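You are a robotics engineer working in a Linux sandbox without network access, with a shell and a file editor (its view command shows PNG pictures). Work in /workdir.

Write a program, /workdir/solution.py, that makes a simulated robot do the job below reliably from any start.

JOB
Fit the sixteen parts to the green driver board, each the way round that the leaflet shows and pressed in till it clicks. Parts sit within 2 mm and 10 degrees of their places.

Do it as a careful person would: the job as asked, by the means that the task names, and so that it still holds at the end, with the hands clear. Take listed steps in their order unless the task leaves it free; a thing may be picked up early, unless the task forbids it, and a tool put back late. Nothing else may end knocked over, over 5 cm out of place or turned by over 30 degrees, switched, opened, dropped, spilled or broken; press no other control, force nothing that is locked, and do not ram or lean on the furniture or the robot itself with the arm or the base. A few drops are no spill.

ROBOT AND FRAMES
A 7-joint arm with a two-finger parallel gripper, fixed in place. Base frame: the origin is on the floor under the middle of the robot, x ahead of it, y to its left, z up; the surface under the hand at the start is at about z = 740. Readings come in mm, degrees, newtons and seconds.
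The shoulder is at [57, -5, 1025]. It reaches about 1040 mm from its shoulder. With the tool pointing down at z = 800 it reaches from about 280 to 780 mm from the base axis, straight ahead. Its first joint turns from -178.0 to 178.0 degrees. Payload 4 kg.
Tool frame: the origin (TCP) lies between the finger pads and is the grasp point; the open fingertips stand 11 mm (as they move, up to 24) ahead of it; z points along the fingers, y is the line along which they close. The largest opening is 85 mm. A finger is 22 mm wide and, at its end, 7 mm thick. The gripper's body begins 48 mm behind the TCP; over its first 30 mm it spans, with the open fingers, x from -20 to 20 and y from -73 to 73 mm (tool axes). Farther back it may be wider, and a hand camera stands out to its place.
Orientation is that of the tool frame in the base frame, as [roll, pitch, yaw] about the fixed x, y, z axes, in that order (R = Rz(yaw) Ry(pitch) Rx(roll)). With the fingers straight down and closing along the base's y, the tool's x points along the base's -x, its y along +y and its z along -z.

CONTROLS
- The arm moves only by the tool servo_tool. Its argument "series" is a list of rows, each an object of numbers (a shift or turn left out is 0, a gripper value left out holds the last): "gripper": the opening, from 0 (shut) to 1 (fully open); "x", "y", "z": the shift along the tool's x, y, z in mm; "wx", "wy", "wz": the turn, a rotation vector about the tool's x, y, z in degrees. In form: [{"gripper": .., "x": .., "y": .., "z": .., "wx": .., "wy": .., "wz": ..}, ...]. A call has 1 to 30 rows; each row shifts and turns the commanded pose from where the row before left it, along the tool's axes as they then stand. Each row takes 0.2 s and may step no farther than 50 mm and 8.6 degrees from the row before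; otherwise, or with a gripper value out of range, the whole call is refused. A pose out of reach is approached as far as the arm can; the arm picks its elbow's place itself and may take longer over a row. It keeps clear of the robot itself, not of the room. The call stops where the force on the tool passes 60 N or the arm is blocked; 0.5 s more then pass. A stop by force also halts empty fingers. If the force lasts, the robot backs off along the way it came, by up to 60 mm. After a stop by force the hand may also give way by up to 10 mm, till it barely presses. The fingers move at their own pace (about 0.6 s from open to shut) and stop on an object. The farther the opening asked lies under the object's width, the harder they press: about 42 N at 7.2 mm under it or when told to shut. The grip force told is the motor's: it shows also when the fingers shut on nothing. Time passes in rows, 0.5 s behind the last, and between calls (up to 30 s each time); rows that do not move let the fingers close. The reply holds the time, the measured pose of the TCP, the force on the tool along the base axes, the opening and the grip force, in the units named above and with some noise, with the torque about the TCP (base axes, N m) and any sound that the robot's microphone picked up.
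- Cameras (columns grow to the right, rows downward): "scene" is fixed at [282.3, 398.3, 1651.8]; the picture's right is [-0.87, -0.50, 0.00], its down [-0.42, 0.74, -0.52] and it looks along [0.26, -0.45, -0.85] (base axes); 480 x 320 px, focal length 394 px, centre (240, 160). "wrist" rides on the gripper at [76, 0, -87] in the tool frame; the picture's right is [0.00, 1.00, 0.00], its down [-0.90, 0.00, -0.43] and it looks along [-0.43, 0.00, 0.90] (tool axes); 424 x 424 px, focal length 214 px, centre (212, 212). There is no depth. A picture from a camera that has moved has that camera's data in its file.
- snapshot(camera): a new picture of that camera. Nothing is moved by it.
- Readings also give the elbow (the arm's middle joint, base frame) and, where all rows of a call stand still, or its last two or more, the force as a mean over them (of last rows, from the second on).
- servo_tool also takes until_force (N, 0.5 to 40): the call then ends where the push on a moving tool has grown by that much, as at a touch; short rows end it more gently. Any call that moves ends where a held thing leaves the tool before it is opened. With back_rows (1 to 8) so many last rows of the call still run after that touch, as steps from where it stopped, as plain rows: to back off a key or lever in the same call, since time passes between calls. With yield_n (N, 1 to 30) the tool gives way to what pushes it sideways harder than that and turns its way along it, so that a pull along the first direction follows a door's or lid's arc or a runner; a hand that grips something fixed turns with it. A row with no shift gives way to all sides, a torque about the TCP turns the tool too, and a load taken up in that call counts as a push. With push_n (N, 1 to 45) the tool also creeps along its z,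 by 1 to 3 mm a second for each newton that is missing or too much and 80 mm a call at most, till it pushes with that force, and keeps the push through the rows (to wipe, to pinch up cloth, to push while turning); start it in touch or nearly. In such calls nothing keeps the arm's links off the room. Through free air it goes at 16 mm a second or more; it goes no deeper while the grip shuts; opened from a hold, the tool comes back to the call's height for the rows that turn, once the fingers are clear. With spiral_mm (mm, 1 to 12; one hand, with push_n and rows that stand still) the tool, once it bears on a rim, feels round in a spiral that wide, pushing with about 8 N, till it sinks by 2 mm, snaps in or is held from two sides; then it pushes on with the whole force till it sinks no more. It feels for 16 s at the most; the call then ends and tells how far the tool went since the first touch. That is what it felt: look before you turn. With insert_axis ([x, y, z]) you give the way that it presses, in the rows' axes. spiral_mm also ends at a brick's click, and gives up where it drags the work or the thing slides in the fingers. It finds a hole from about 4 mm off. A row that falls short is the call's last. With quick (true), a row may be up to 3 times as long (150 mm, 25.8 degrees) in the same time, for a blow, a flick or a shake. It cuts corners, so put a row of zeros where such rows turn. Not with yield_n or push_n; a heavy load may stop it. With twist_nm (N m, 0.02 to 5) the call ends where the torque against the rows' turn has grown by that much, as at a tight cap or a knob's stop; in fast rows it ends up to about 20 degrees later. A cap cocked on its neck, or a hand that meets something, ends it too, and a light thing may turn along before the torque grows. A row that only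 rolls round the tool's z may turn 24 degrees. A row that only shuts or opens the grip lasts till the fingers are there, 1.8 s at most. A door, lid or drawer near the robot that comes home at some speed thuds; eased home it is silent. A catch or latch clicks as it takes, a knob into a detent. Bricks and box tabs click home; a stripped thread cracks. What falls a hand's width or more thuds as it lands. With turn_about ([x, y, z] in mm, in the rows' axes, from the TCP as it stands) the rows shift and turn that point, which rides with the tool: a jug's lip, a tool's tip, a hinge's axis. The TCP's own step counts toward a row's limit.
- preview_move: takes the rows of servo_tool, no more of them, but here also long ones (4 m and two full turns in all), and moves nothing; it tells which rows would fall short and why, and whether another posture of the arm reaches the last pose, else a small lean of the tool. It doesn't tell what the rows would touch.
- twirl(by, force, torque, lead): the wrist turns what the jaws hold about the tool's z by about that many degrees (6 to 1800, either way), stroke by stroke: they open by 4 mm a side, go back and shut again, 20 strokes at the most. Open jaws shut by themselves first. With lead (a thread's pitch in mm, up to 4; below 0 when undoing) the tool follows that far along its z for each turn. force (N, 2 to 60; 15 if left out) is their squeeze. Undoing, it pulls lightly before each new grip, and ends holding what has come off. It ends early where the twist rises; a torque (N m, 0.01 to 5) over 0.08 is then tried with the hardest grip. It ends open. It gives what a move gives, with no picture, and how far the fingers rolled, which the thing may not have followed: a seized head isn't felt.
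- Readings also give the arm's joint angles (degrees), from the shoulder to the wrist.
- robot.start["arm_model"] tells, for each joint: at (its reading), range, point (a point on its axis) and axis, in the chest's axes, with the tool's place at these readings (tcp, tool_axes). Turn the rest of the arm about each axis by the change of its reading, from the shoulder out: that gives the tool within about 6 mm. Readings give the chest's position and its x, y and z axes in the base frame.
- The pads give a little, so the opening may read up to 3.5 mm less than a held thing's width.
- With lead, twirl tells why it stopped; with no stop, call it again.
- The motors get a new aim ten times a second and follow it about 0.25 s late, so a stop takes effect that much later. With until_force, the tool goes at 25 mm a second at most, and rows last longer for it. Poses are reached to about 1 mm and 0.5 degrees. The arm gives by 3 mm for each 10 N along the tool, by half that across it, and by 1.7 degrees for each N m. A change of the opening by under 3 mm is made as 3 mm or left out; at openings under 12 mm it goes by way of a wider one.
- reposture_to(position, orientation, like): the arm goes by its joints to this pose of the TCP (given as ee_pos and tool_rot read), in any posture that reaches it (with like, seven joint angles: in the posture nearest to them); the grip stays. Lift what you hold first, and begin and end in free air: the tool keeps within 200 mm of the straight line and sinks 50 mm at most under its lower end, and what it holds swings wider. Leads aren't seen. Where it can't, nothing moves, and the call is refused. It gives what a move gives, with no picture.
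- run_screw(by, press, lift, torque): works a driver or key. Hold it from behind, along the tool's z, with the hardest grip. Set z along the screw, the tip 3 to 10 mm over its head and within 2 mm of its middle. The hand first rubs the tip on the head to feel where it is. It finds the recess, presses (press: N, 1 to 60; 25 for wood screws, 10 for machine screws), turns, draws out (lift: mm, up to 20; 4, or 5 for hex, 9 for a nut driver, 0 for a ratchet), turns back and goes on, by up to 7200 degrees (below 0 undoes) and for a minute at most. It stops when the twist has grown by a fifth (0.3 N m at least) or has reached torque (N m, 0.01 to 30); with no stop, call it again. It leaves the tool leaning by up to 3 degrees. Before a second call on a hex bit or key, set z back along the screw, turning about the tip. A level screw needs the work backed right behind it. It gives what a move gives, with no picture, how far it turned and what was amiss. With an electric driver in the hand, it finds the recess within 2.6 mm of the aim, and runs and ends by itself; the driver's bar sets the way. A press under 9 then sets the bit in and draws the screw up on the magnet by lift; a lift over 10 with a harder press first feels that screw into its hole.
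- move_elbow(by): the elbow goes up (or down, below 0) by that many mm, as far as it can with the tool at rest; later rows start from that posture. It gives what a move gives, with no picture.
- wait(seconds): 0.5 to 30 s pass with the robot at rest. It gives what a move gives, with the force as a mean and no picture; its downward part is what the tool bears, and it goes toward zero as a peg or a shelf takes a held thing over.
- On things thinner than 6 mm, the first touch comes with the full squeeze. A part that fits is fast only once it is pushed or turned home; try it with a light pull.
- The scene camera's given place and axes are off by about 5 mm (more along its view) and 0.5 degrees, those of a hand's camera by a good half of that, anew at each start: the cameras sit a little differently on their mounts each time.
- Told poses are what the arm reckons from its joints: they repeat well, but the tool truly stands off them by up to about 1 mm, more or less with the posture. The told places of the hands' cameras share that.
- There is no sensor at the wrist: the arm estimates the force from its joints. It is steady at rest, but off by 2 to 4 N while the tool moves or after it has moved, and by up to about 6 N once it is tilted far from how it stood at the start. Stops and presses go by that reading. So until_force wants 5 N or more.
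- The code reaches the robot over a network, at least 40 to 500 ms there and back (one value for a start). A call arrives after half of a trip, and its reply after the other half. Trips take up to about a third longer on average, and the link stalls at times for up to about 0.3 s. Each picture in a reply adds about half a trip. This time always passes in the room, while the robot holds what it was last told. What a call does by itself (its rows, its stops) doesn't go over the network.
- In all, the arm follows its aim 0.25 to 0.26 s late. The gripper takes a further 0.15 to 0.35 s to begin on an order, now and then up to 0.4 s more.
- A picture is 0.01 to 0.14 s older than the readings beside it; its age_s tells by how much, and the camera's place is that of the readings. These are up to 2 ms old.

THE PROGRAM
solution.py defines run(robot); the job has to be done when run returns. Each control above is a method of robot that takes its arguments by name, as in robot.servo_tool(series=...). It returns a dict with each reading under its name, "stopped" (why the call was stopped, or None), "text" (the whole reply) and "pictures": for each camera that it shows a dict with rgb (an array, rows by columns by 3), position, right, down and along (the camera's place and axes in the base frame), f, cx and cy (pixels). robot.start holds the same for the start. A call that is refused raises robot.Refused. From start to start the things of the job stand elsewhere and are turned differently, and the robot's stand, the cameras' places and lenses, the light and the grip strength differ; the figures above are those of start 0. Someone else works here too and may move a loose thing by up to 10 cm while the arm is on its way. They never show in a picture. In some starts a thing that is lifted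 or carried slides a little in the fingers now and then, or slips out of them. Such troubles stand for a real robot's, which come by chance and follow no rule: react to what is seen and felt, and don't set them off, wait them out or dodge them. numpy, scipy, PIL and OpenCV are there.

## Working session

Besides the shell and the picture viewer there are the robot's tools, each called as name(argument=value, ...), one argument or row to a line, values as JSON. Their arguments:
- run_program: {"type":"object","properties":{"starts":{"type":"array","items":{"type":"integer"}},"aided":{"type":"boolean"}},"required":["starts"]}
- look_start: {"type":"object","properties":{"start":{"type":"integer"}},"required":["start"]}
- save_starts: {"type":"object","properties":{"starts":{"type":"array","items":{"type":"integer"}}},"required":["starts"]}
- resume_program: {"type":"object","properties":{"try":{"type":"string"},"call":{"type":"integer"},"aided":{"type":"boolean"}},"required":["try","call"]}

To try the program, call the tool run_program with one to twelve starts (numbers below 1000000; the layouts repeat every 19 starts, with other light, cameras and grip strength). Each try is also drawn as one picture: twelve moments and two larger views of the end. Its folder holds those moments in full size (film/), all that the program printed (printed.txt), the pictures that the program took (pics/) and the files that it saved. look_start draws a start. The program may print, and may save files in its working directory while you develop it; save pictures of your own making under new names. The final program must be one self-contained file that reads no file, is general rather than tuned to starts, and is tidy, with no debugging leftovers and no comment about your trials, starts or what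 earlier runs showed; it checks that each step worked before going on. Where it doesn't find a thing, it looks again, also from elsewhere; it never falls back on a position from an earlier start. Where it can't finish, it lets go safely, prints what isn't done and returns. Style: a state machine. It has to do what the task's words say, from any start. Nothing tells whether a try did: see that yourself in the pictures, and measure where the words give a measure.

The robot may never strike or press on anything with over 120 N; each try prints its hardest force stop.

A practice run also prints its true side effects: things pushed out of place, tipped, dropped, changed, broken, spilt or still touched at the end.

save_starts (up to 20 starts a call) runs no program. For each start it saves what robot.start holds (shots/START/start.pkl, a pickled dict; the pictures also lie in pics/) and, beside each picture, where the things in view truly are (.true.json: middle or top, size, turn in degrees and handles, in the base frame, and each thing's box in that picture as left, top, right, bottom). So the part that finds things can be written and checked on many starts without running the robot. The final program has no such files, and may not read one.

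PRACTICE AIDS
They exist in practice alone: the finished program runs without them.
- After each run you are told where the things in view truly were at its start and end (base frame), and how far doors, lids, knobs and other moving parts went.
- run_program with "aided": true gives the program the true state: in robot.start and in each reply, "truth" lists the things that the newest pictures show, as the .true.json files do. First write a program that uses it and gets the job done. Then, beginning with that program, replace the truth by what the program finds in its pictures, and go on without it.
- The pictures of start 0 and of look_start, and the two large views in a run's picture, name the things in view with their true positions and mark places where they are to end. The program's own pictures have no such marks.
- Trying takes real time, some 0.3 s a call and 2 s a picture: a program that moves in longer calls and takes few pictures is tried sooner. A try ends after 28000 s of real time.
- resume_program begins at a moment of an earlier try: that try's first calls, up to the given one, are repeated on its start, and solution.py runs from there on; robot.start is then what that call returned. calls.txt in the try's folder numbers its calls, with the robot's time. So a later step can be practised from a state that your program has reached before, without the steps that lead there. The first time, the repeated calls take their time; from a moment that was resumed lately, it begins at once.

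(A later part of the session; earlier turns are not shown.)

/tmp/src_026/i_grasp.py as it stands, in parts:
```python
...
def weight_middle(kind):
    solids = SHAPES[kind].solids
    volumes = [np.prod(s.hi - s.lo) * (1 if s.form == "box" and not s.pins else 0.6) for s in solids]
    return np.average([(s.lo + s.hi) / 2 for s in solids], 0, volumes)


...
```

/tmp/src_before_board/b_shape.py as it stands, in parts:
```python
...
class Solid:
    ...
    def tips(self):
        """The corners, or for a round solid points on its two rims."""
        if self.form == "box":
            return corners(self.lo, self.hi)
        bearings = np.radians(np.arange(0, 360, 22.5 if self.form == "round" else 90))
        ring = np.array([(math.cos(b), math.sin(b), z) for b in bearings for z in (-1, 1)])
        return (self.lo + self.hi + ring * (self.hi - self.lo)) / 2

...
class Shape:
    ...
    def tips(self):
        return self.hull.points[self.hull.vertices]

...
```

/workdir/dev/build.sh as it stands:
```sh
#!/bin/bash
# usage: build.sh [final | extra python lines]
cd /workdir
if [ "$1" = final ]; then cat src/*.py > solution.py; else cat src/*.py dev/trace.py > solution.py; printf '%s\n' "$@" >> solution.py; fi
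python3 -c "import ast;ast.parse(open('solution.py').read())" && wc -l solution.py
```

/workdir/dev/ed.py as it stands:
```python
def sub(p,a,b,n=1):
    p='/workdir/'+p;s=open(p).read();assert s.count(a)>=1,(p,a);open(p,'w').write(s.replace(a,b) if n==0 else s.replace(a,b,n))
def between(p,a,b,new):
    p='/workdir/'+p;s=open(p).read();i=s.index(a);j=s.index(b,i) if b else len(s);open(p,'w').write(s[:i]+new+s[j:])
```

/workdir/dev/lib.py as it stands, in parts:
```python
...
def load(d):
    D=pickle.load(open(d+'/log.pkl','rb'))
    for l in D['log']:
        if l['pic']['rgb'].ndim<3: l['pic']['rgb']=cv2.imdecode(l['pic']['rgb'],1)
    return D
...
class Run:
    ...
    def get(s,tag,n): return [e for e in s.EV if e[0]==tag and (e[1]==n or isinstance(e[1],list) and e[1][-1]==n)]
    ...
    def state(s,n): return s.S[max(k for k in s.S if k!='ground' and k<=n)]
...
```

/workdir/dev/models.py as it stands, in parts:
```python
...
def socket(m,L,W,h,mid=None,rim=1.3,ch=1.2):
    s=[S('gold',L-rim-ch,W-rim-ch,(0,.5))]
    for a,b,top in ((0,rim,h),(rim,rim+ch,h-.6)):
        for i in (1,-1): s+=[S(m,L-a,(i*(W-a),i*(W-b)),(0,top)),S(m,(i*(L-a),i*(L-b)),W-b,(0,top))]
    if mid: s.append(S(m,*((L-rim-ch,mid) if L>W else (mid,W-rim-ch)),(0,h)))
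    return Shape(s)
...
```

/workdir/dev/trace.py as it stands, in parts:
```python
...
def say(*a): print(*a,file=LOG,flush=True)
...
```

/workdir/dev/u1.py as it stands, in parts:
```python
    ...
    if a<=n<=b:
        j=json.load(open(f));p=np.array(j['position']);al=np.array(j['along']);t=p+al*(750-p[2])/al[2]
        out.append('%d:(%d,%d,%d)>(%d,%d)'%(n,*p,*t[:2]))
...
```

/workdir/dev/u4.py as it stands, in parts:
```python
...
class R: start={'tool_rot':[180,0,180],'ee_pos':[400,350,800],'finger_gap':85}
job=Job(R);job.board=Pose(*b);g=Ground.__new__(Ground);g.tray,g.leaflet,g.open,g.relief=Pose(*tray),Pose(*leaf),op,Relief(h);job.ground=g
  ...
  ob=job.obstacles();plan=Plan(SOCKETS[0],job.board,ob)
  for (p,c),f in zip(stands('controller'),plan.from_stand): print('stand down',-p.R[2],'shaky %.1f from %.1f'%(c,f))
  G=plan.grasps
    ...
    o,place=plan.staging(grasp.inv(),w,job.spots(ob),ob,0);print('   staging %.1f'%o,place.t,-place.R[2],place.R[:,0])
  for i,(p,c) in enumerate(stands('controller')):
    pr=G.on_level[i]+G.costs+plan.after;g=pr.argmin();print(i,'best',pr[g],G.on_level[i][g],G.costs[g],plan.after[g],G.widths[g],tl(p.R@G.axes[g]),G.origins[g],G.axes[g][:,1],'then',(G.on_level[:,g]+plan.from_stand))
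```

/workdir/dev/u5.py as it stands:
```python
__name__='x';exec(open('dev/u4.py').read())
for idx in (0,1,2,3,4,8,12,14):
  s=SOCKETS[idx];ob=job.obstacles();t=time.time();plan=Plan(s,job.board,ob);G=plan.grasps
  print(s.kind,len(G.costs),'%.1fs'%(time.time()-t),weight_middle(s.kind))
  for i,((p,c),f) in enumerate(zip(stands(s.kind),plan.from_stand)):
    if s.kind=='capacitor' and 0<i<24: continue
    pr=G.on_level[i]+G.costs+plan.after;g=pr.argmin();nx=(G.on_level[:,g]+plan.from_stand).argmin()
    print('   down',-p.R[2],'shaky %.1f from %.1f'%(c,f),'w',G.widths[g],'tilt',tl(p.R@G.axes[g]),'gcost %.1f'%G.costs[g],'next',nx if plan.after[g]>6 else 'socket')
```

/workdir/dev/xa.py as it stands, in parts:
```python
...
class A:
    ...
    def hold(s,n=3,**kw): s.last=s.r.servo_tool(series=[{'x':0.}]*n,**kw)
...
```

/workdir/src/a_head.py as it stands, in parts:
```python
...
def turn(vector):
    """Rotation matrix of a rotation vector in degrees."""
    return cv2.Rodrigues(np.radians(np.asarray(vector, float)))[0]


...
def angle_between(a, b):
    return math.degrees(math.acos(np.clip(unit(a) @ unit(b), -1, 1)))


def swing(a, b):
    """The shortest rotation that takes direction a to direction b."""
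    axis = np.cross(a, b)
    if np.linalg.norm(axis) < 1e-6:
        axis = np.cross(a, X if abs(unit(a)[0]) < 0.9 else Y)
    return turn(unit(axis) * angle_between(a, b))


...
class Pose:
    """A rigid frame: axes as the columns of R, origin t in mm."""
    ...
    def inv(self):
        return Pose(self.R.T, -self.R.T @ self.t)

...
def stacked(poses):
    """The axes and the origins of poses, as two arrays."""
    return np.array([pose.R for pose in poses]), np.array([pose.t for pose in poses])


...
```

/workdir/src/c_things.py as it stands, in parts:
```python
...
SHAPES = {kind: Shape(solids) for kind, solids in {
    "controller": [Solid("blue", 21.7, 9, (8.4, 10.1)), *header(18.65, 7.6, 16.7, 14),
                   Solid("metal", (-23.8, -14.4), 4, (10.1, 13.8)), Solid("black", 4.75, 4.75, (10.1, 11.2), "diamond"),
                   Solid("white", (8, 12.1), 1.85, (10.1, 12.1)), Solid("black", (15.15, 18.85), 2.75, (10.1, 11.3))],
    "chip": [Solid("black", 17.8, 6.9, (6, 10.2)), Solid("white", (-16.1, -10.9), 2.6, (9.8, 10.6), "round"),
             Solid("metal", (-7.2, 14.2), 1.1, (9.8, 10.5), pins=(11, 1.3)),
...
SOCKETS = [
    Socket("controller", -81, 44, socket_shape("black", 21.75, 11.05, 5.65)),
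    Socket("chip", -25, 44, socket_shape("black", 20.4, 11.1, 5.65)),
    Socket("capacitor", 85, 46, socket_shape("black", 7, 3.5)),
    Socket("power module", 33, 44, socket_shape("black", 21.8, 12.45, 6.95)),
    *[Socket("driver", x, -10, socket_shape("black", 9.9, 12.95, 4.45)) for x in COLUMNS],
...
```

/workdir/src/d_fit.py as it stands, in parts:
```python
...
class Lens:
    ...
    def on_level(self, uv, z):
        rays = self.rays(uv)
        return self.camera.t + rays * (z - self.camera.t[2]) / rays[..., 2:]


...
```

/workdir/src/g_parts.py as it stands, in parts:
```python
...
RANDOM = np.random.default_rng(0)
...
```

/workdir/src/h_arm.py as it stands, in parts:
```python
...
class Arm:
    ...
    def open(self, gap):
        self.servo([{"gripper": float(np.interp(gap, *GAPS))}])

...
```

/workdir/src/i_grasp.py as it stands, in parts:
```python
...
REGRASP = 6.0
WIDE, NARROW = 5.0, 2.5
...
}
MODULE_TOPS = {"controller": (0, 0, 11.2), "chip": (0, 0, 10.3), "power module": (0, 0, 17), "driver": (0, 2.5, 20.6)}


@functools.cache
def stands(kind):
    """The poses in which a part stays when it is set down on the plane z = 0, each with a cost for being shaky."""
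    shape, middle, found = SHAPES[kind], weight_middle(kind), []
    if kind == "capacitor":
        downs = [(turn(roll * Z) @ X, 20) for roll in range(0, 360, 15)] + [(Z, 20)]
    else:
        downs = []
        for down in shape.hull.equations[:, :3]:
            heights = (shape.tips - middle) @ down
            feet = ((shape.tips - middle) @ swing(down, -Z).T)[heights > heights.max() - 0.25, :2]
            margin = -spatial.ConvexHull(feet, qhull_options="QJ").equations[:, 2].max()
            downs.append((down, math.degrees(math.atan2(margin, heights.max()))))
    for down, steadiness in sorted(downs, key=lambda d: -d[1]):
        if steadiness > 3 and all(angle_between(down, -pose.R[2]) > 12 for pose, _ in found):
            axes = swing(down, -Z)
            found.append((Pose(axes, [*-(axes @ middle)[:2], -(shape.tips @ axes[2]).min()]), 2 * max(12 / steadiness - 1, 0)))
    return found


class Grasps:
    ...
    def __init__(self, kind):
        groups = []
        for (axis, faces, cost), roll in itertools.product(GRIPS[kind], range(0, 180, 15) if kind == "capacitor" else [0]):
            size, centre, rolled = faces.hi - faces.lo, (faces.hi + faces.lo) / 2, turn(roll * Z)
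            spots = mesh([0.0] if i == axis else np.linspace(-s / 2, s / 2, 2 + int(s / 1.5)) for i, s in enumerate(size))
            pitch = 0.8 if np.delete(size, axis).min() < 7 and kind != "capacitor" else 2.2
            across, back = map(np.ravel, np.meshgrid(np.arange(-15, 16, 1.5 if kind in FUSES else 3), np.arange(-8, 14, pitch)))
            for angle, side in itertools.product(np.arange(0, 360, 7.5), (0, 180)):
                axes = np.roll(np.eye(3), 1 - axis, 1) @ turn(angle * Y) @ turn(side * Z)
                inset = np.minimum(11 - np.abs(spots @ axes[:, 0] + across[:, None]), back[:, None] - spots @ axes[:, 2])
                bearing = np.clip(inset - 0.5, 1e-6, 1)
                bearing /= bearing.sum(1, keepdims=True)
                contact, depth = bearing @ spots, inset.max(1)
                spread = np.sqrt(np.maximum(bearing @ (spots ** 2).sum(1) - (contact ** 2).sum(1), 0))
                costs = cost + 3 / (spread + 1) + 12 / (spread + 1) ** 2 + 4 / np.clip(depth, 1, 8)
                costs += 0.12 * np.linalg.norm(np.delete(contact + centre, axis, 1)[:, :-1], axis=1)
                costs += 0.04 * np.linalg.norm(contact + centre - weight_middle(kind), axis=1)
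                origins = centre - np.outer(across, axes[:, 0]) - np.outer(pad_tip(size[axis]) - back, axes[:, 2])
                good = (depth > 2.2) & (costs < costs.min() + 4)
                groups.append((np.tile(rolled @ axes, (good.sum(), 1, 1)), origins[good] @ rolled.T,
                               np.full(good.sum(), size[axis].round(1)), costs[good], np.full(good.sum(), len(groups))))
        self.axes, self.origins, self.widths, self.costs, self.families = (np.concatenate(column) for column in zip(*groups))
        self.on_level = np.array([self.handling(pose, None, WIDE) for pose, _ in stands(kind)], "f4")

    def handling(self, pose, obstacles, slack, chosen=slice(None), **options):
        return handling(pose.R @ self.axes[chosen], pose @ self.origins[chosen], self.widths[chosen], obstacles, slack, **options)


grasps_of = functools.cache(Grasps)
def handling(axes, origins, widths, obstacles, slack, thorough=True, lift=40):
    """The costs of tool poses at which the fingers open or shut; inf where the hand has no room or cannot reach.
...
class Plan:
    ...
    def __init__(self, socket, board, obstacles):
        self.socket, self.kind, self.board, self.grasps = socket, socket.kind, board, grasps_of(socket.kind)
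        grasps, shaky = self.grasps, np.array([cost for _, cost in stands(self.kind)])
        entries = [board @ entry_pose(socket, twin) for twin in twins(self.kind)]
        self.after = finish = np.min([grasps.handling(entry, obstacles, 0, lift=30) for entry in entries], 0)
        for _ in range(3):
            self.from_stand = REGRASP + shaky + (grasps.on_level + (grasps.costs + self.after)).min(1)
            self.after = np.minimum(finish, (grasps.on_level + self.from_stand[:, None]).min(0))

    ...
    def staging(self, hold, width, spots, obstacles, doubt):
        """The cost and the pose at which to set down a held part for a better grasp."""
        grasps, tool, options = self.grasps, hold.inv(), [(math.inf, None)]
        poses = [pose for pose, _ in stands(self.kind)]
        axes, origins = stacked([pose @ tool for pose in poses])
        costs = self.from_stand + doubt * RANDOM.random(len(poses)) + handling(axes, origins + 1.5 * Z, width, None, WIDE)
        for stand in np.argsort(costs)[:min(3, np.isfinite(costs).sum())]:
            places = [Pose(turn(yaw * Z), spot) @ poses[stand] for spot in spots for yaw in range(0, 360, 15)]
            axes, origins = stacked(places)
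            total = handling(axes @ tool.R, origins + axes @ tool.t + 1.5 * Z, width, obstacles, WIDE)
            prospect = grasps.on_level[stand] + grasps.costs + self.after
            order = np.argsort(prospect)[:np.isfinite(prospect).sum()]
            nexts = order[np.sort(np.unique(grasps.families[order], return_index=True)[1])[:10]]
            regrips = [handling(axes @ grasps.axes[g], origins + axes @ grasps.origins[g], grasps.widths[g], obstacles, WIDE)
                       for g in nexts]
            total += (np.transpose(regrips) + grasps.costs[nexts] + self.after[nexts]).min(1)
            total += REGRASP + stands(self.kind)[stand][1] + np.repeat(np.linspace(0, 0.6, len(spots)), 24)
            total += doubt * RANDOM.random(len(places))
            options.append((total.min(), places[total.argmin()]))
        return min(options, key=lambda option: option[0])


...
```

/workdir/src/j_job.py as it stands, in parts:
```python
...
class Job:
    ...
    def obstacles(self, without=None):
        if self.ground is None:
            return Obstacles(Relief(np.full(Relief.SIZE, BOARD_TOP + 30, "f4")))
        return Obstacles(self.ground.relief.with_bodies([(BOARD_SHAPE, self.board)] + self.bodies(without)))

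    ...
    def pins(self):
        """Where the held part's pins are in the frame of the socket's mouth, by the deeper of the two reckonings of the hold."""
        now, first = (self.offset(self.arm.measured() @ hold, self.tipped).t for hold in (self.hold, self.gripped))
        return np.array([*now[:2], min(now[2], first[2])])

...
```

```bash
cd /workdir && python3 - <<'E'
exec(open('dev/ed.py').read())
p='src/i_grasp.py'
sub(p,'''"driver": (0, 2.5, 20.6)}

''','''"driver": (0, 2.5, 20.6)}
# The controller is too flat to be turned over by way of its side. Set down on one end at these leans, it topples onto its pins.
TOPPLING = {"controller": (-82, -74, 74, 82)}

''')
sub(p,'''    """The poses in which a part stays when it is set down on the plane z = 0, each with a cost for being shaky."""
    shape, middle, found = SHAPES[kind], weight_middle(kind), []
''','''    """The poses in which a part can be set down on the plane z = 0, each with a cost and the number of the one in which it stays."""
    shape, middle, found = SHAPES[kind], weight_middle(kind), []

    def touching(down):
        axes = swing(down, -Z)
        return Pose(axes, [*-(axes @ middle)[:2], -(shape.tips @ axes[2]).min()])

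''')
sub(p,'''        if steadiness > 3 and all(angle_between(down, -pose.R[2]) > 12 for pose, _ in found):
            axes = swing(down, -Z)
            found.append((Pose(axes, [*-(axes @ middle)[:2], -(shape.tips @ axes[2]).min()]), 2 * max(12 / steadiness - 1, 0)))
    return found
''','''        if steadiness > 3 and all(angle_between(down, -pose.R[2]) > 12 for pose, _, _ in found):
            found.append((touching(down), 2 * max(12 / steadiness - 1, 0), len(found)))
    upright = max(found, key=lambda stand: stand[0].R[2, 2])[2]
    return found + [(touching(turn(lean * Y) @ -Z), abs(lean) / 8 - 6, upright) for lean in TOPPLING.get(kind, ())]
''')
sub(p,'for pose, _ in stands(kind)], "f4")','for pose, _, _ in stands(kind)], "f4")')
sub(p,'''        grasps, shaky = self.grasps, np.array([cost for _, cost in stands(self.kind)])
''','''        grasps, (self.poses, self.shaky, self.stays) = self.grasps, map(list, zip(*stands(self.kind)))
''')
sub(p,'REGRASP + shaky + (grasps.on_level + (grasps.costs + self.after)).min(1)','REGRASP + (grasps.on_level[self.stays] + (grasps.costs + self.after)).min(1) + self.shaky')
between(p,'''        grasps, tool, options = self.grasps, hold.inv()''','''            total += doubt * RANDOM.random(len(places))''','''        grasps, tool, options = self.grasps, hold.inv(), [(math.inf, None)]
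        axes, origins = stacked([pose @ tool for pose in self.poses])
        costs = self.from_stand + doubt * RANDOM.random(len(self.poses)) + handling(axes, origins + 1.5 * Z, width, None, WIDE)
        footings = [Pose(turn(yaw * Z), spot) for spot in spots for yaw in range(0, 360, 15)]
        for stand in np.argsort(costs)[:min(3, np.isfinite(costs).sum())]:
            places = [footing @ self.poses[stand] for footing in footings]
            axes, origins = stacked(places)
            total = handling(axes @ tool.R, origins + axes @ tool.t + 1.5 * Z, width, obstacles, WIDE)
            axes, origins = stacked([footing @ self.poses[self.stays[stand]] for footing in footings])
            prospect = grasps.on_level[self.stays[stand]] + grasps.costs + self.after
            order = np.argsort(prospect)[:np.isfinite(prospect).sum()]
            nexts = order[np.sort(np.unique(grasps.families[order], return_index=True)[1])[:10]]
            regrips = [handling(axes @ grasps.axes[g], origins + axes @ grasps.origins[g], grasps.widths[g], obstacles, WIDE)
                       for g in nexts]
            total += (np.transpose(regrips) + grasps.costs[nexts] + self.after[nexts]).min(1)
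            total += REGRASP + self.shaky[stand] + np.repeat(np.linspace(0, 0.6, len(spots)), 24)
''')
E
sed -i 's/for (p,c),f in zip/for (p,c,_),f in zip/; s/for i,(p,c) in enumerate/for i,(p,c,_) in enumerate/' dev/u4.py; sed -i 's/for i,((p,c),f)/for i,((p,c,_),f)/' dev/u5.py; python3 dev/u4.py
```

```text
stand down [-0. -0. -1.] shaky 0.0 from 7.8
stand down [ 0.06 -0.    1.  ] shaky 0.0 from 24.4
stand down [-0.    1.   -0.05] shaky 0.1 from 16.9
stand down [-0.   -1.   -0.05] shaky 0.1 from 16.8
stand down [ 0.99 -0.   -0.14] shaky 4.2 from 12.0
stand down [ 0.96 -0.   -0.28] shaky 3.2 from 11.0
stand down [-0.96 -0.   -0.28] shaky 3.2 from 11.0
stand down [-0.99 -0.   -0.14] shaky 4.2 from 12.0
172 grasp 18.2 18.0 5.0 +53 [-12.73   0.    -9.69] [0. 1. 0.]
   staging 12.6 [380.04 374.86 758.54] [ 0.96 -0.   -0.28] [ 0.14 -0.24 -0.96]
287 grasp 18.7 18.0 5.0 +54 [-14.11   0.   -10.49] [0. 1. 0.]
   staging 12.6 [380.04 374.86 758.54] [ 0.96 -0.   -0.28] [ 0.14 -0.24 -0.96]
322 grasp 18.1 18.0 5.0 +53 [-12.73   0.    -9.69] [0. 1. 0.]
   staging 12.6 [380.04 374.86 758.54] [ 0.96 -0.   -0.28] [ 0.14 -0.24 -0.96]
357 grasp 18.1 18.0 5.0 +53 [-12.73   0.    -9.69] [0. 1. 0.]
   staging 12.6 [380.04 374.86 758.54] [ 0.96 -0.   -0.28] [ 0.14 -0.24 -0.96]
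0 best 1.756344808682637 0.0 1.6485852798545924 0.10775952882804456 18.0 +0 [-0.    0.   29.54] [0. 1. 0.] then [7.76  inf  inf  inf  inf  inf  inf  inf]
1 best 18.39965234741799 3.0092576 2.751333924042667 12.639060868367391 18.0 +56 [-12.73   0.    -9.69] [0. 1. 0.] then [  inf 27.41   inf   inf 13.12 12.64   inf   inf]
2 best 10.750544994341691 0.778726 6.865423303837452 3.106395708791898 45.5 -26 [ -1.05 -15.48  26.31] [1. 0. 0.] then [10.53   inf 17.64   inf   inf   inf   inf   inf]
3 best 10.72029723178426 2.4981127 6.890063571996873 1.332120981259555 45.5 +56 [-1.05 13.27 27.43] [1. 0. 0.] then [ 8.45   inf   inf 19.33   inf   inf   inf   inf]
4 best 6.392990440078153 2.7316744 2.9758926683662423 0.6854233389573943 18.0 +59 [-3.29  0.   31.68] [0. 1. 0.] then [ 8.15   inf   inf   inf 14.74 13.05   inf   inf]
5 best 5.5095222176428615 2.6859567 2.6296310082791603 0.19393449282622544 18.0 +58 [-0.18  0.   31.91] [0. 1. 0.] then [ 7.93   inf   inf   inf   inf 13.69   inf   inf]
6 best 5.492716756193073 2.6859567 2.6187031168239776 0.1880569228316196 18.0 +58 [ 0.18 -0.   31.91] [ 0. -1. -0.] then [ 7.93   inf   inf   inf   inf   inf 13.69   inf]
7 best 6.40310462547735 2.7316744 3.0572042518008575 0.6142259409219749 18.0 +59 [ 3.29 -0.   31.68] [ 0. -1. -0.] then [ 8.15   inf   inf   inf   inf   inf 13.05 14.74]
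```

```bash
cd /workdir && cat > dev/u6.py <<'E'
exec(open('dev/lib.py').read())
C=collections.defaultdict(collections.Counter)
for pre in sys.argv[1:]:
  for d in sorted(glob.glob(f'runs/{pre}_start*')):
    if not os.path.exists(d+'/ev.pkl'): continue
    EV,S=pickle.load(open(d+'/ev.pkl','rb'))
    for e in EV:
        if e[0]=='pick':
            k=e[2];down=-e[3][0][2];st=[s for i,s in enumerate(stands(k)) if s[2]==i]
            a=[angle_between(down,-s[0].R[2]) for s in st];i=int(np.argmin(a))
            if k=='capacitor' and i<24: i=0
            C[k][(i,a[int(np.argmin(a))]<12)]+=1
for k in C:
    print(k,' | '.join('%s: %d (+%d leaning)'%(np.round(-s[0].R[2],1)+0,C[k][i,True],C[k][i,False]) for i,s in enumerate(stands(k)) if s[2]==i and not(k=='capacitor' and 0<i<24)))
E
python3 dev/u6.py 028 029 030 031 032 033; grep -n "^13[0-9] \|^14[0-9] \|^15[0-9] \|^16[0-9] " runs/034_start104/calls.txt | tr '\n' ';'
```

```text
controller [ 0.  0. -1.]: 28 (+8 leaning) | [0.1 0.  1. ]: 0 (+0 leaning) | [ 0.   1.  -0.1]: 0 (+0 leaning) | [ 0.  -1.  -0.1]: 0 (+0 leaning)
chip [ 0.  0. -1.]: 29 (+10 leaning) | [0. 0. 1.]: 6 (+1 leaning) | [-1.  0.  0.]: 1 (+0 leaning) | [1. 0. 0.]: 1 (+0 leaning) | [0. 1. 0.]: 3 (+1 leaning) | [ 0. -1.  0.]: 3 (+0 leaning)
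capacitor [1. 0. 0.]: 52 (+3 leaning) | [0. 0. 1.]: 2 (+0 leaning)
power module [ 0.  0. -1.]: 29 (+5 leaning) | [0. 0. 1.]: 0 (+0 leaning) | [-1.   0.   0.1]: 0 (+0 leaning) | [1.  0.  0.2]: 0 (+0 leaning) | [ 0.  -0.9  0.5]: 0 (+0 leaning) | [0.  0.9 0.5]: 0 (+0 leaning) | [ 0.9  0.  -0.5]: 0 (+0 leaning) | [-0.9  0.  -0.5]: 0 (+0 leaning)
driver [ 0.  0. -1.]: 126 (+6 leaning) | [1.  0.  0.3]: 56 (+0 leaning) | [-1.   0.   0.3]: 11 (+0 leaning) | [0.  1.  0.1]: 11 (+0 leaning) | [ 0.  -0.7  0.7]: 11 (+0 leaning) | [0. 0. 1.]: 8 (+0 leaning)
plug [0. 1. 0.]: 11 (+3 leaning) | [1. 0. 0.]: 5 (+1 leaning) | [-1.  0.  0.]: 6 (+0 leaning) | [ 0. -1.  0.]: 12 (+0 leaning) | [0.  0.1 1. ]: 0 (+0 leaning) | [ 0.  0. -1.]: 120 (+0 leaning)
yellow fuse [ 0.  -1.  -0.1]: 32 (+3 leaning) | [ 0.   1.  -0.1]: 31 (+2 leaning) | [0. 0. 1.]: 2 (+0 leaning) | [-1.  0.  0.]: 0 (+0 leaning) | [1. 0. 0.]: 2 (+0 leaning)
red fuse [ 0.  -1.  -0.1]: 27 (+1 leaning) | [ 0.   1.  -0.1]: 35 (+4 leaning) | [0. 0. 1.]: 0 (+1 leaning) | [-1.  0.  0.]: 2 (+0 leaning) | [1. 0. 0.]: 0 (+0 leaning)
relay [0. 1. 0.]: 6 (+0 leaning) | [ 0. -1.  0.]: 5 (+0 leaning) | [0. 0. 1.]: 0 (+0 leaning) | [1. 0. 0.]: 0 (+0 leaning) | [-1.  0.  0.]: 1 (+0 leaning) | [ 0.  0. -1.]: 59 (+1 leaning)
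130:130 230.8 s servo_tool;131:131 232.0 s servo_tool;132:132 233.5 s servo_tool;133:133 233.8 s preview_move;134:134 237.8 s servo_tool;135:135 238.0 s snapshot;136:136 238.3 s snapshot;137:137 239.8 s servo_tool;138:138 242.9 s servo_tool;139:139 244.3 s servo_tool;140:140 245.8 s servo_tool;141:141 247.3 s servo_tool;142:142 247.7 s preview_move;143:143 251.2 s servo_tool;144:144 251.4 s snapshot;145:145 251.8 s snapshot;146:146 252.1 s preview_move;147:147 256.0 s servo_tool;148:148 256.2 s snapshot;149:149 256.5 s snapshot;150:150 257.8 s preview_move;151:151 264.6 s servo_tool;152:152 267.7 s servo_tool;153:153 267.9 s snapshot;154:154 269.7 s preview_move;155:155 276.4 s servo_tool;156:156 279.9 s servo_tool;157:157 280.2 s snapshot;158:158 280.5 s snapshot;159:159 282.7 s preview_move;160:160 284.8 s servo_tool;161:161 285.1 s snapshot;162:162 285.4 s snapshot;163:163 288.5 s preview_move;164:164 292.9 s servo_tool;165:165 293.1 s snapshot;166:166 293.5 s snapshot;167:167 294.7 s servo_tool;168:168 296.4 s servo_tool;169:169 298.9 s servo_tool;
```

```bash
cd /workdir && python3 - <<'E'
import json
K={}
for s in range(100,108):
    j=json.load(open(f'runs/034_start{s}/pics/000_scene.json'));K[s]=[round(x) for x in j['position']]
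print(K)
open('dev/h_stand.py','w').write('''
KEYS=%r
'''%K+'''
UP,XP,XM,YP,YM=(0,0,1),(1,0,.1),(-1,0,.1),(0,1,0),(0,-1,0)
GROUPS=[{0:[UP,YP,YM,UP],3:[UP],8:[UP]},
 {3:[(0,-.87,.49),XM,XP,(.89,0,-.46)],14:[UP],15:[XP]},
 {3:[(0,.87,.49),(-.89,0,-.46),UP],0:[YM,UP],12:[UP],13:[XP]},
 {1:[XM,XP,UP],2:[UP],8:[UP],12:[XM],13:[UP],14:[UP]}]
_stands=stands
@functools.cache
def stands(kind):
    f=list(_stands(kind))
    if kind=='controller':
        sh,m=SHAPES[kind],weight_middle(kind)
        for lean in (-106,106):
            a=swing(turn(lean*Y)@-Z,-Z);f.append((Pose(a,[*-(a@m)[:2],-(sh.tips@a[2]).min()]),3,1))
    return f
Normal=Plan
T=dict(goal=None,todo=None)
class GoalPlan(Normal):
    def __init__(s,socket,board,obstacles):
        s.socket,s.kind,s.board,s.grasps=socket,socket.kind,board,grasps_of(socket.kind)
        g,(s.poses,s.shaky,s.stays)=s.grasps,map(list,zip(*stands(s.kind)))
        s.after=np.full(len(g.costs),np.inf);at=np.array(s.stays)==T['goal']
        for _ in range(5):
            s.from_stand=REGRASP+(g.on_level[s.stays]+(g.costs+s.after)).min(1)+s.shaky
            s.from_stand[at]=np.array(s.shaky)[at]
            s.after=(g.on_level+s.from_stand[:,None]).min(0)
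    def entries(s,hold,width,obstacles,turns): return np.full(len(turns),np.inf)
    def staging(s,hold,width,spots,obstacles,doubt):
        tool=hold.inv();best=(math.inf,None)
        for i,pose in enumerate(s.poses):
            if np.isfinite(s.from_stand[i]) and (s.kind!='capacitor' or i%3==0):
                places=[Pose(turn(yaw*Z),spot)@pose for spot in spots for yaw in range(0,360,15)];a,o=stacked(places)
                c=handling(a@tool.R,o+a@tool.t+1.5*Z,width,obstacles,WIDE)+s.from_stand[i]+2*RANDOM.random(len(places))
                if c.min()<best[0]: best=(c.min(),places[c.argmin()])
        say('   goal staging %.1f'%best[0],best[1] and -best[1].R[2])
        return best
def Plan(*a): return (Normal if T['goal'] is None else GoalPlan)(*a)
def nearest(kind,down):
    a=[angle_between(np.array(down,float),-s[0].R[2]) if s[2]==i else 999 for i,s in enumerate(stands(kind))];return int(np.argmin(a)),min(a)
def next_goal(job):
    todo=T['todo'].get(SOCKETS.index(job.socket));T['goal']=nearest(job.socket.kind,todo.pop(0))[0] if todo else None;T['n']=0;T['for']=job.socket
    reset(job)
    if T['goal'] is not None: say('INJ goal',job.socket.kind,-stands(job.socket.kind)[T['goal']][0].R[2])
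def reset(job):
    for k in (job.socket,('failures',job.socket),('stagings',job.socket),('unsure',job.socket)): job.tries[k]=0
def HOOK(job,state):
    if state is None: return None
    if T['todo'] is None:
        p=job.arm.robot.start['pictures']['scene']['position'];s=min(KEYS,key=lambda s:np.linalg.norm(np.subtract(KEYS[s],p)));T['todo']={k:list(v) for k,v in GROUPS[s%len(GROUPS)].items()}
    name=state.__name__
    if name=='choose':
        for i,s in enumerate(SOCKETS):
            if i not in T['todo']: job.tries[s]=999
    if name=='review': return job.leave
    if name=='pick':
        if T.get('for') is not job.socket: next_goal(job)
        if T['goal'] is not None:
            i,a=nearest(job.socket.kind,-job.part.pose.R[2]);T['n']+=1;job.tries['stagings',job.socket]=0
            if i==T['goal'] and a<14 or T['n']>5: say('INJ reached' if i==T['goal'] else 'INJ gave up',-job.part.pose.R[2]);T['goal']=None;reset(job)
    if name=='carry' and T['todo'].get(SOCKETS.index(job.socket)):
        say('INJ solved');next_goal(job);job.plan=Plan(job.socket,job.board,job.obstacles());return job.weigh
    return state
''')
E
dev/build.sh "BUDGET=5000" "$(cat dev/h_stand.py)"; cat > dev/u7.py <<'E'
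__name__='x';exec(open('dev/u4.py').read());say=print;exec(open('dev/h_stand.py').read())
for G_ in GROUPS:
  for idx,goals in G_.items():
    for g in goals:
        T['goal']=nearest(SOCKETS[idx].kind,g)[0];p=Plan(SOCKETS[idx],job.board,job.obstacles());print(SOCKETS[idx].kind,g,p.from_stand[:8])
E
python3 dev/u7.py
```

```text
{100: [420, -199, 1777], 101: [411, -46, 1830], 102: [324, 67, 1784], 103: [100, 468, 1495], 104: [315, 292, 1852], 105: [279, -138, 1759], 106: [300, -45, 1816], 107: [-2, -596, 1378]}
2629 solution.py
controller (0, 0, 1) [15.56  0.   30.68 30.68 19.81 18.81 18.81 19.81]
controller (0, 1, 0) [15.12 31.76  0.11 30.23 19.37 18.37 18.37 19.37]
controller (0, -1, 0) [15.12 31.76 30.23  0.11 19.37 18.37 18.37 19.37]
controller (0, 0, 1) [15.56  0.   30.68 30.68 19.81 18.81 18.81 19.81]
power module (0, 0, 1) [21.87  0.   10.15 10.11 13.09 13.09 18.71 21.54]
plug (0, 0, 1) [12.2  12.42 12.42 12.7   0.   23.88]
power module (0, -0.87, 0.49) [34.96 13.09 23.24 23.2   0.65 26.18 31.79 34.63]
power module (-1, 0, 0.1) [11.76 10.15  0.04 20.26 23.24 23.24 21.85 11.43]
power module (1, 0, 0.1) [12.12 10.11 20.26  0.16 23.2  23.2   8.75 25.16]
power module (0.89, 0, -0.46) [10.09 18.71 21.85  8.75 31.79 31.79  0.78 23.13]
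relay (0, 0, 1) [11.91 11.91  0.   10.81 10.81 21.61]
relay (1, 0, 0.1) [13.79 13.79 10.81  0.   21.59 10.79]
power module (0, 0.87, 0.49) [34.96 13.09 23.24 23.2  26.18  0.65 31.79 34.63]
power module (-0.89, 0, -0.46) [13.04 21.54 11.43 25.16 34.63 34.63 23.13  3.74]
power module (0, 0, 1) [21.87  0.   10.15 10.11 13.09 13.09 18.71 21.54]
controller (0, -1, 0) [15.12 31.76 30.23  0.11 19.37 18.37 18.37 19.37]
controller (0, 0, 1) [15.56  0.   30.68 30.68 19.81 18.81 18.81 19.81]
yellow fuse (0, 0, 1) [  inf   inf  0.   13.36 13.36]
red fuse (1, 0, 0.1) [  inf   inf 13.36 26.73  0.  ]
chip (-1, 0, 0.1) [14.75 13.74  2.04 27.45 31.89 31.89]
chip (1, 0, 0.1) [14.77 13.71 27.45  2.06 31.91 31.91]
chip (0, 0, 1) [26.41  0.   13.74 13.71 20.53 22.65]
capacitor (0, 0, 1) [11.94 11.96 11.99 12.03 12.06 12.06 12.03 12.06]
plug (0, 0, 1) [12.2  12.42 12.42 12.7   0.   23.88]
yellow fuse (-1, 0, 0.1) [  inf   inf 13.36  0.   26.73]
red fuse (0, 0, 1) [  inf   inf  0.   13.36 13.36]
relay (0, 0, 1) [11.91 11.91  0.   10.81 10.81 21.61]
```

```bash
cd /workdir && sed -i 's/,12:\[UP\],13:\[XP\]}/}/; s/12:\[XM\],13:\[UP\],14:\[UP\]}/14:[UP],15:[XM]}/' dev/h_stand.py && sed -n 4,8p dev/h_stand.py && dev/build.sh "BUDGET=4500" "$(cat dev/h_stand.py)"
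```

```text
UP,XP,XM,YP,YM=(0,0,1),(1,0,.1),(-1,0,.1),(0,1,0),(0,-1,0)
GROUPS=[{0:[UP,YP,YM,UP],3:[UP],8:[UP]},
 {3:[(0,-.87,.49),XM,XP,(.89,0,-.46)],14:[UP],15:[XP]},
 {3:[(0,.87,.49),(-.89,0,-.46),UP],0:[YM,UP]},
 {1:[XM,XP,UP],2:[UP],8:[UP],14:[UP],15:[XM]}]
2629 solution.py
```

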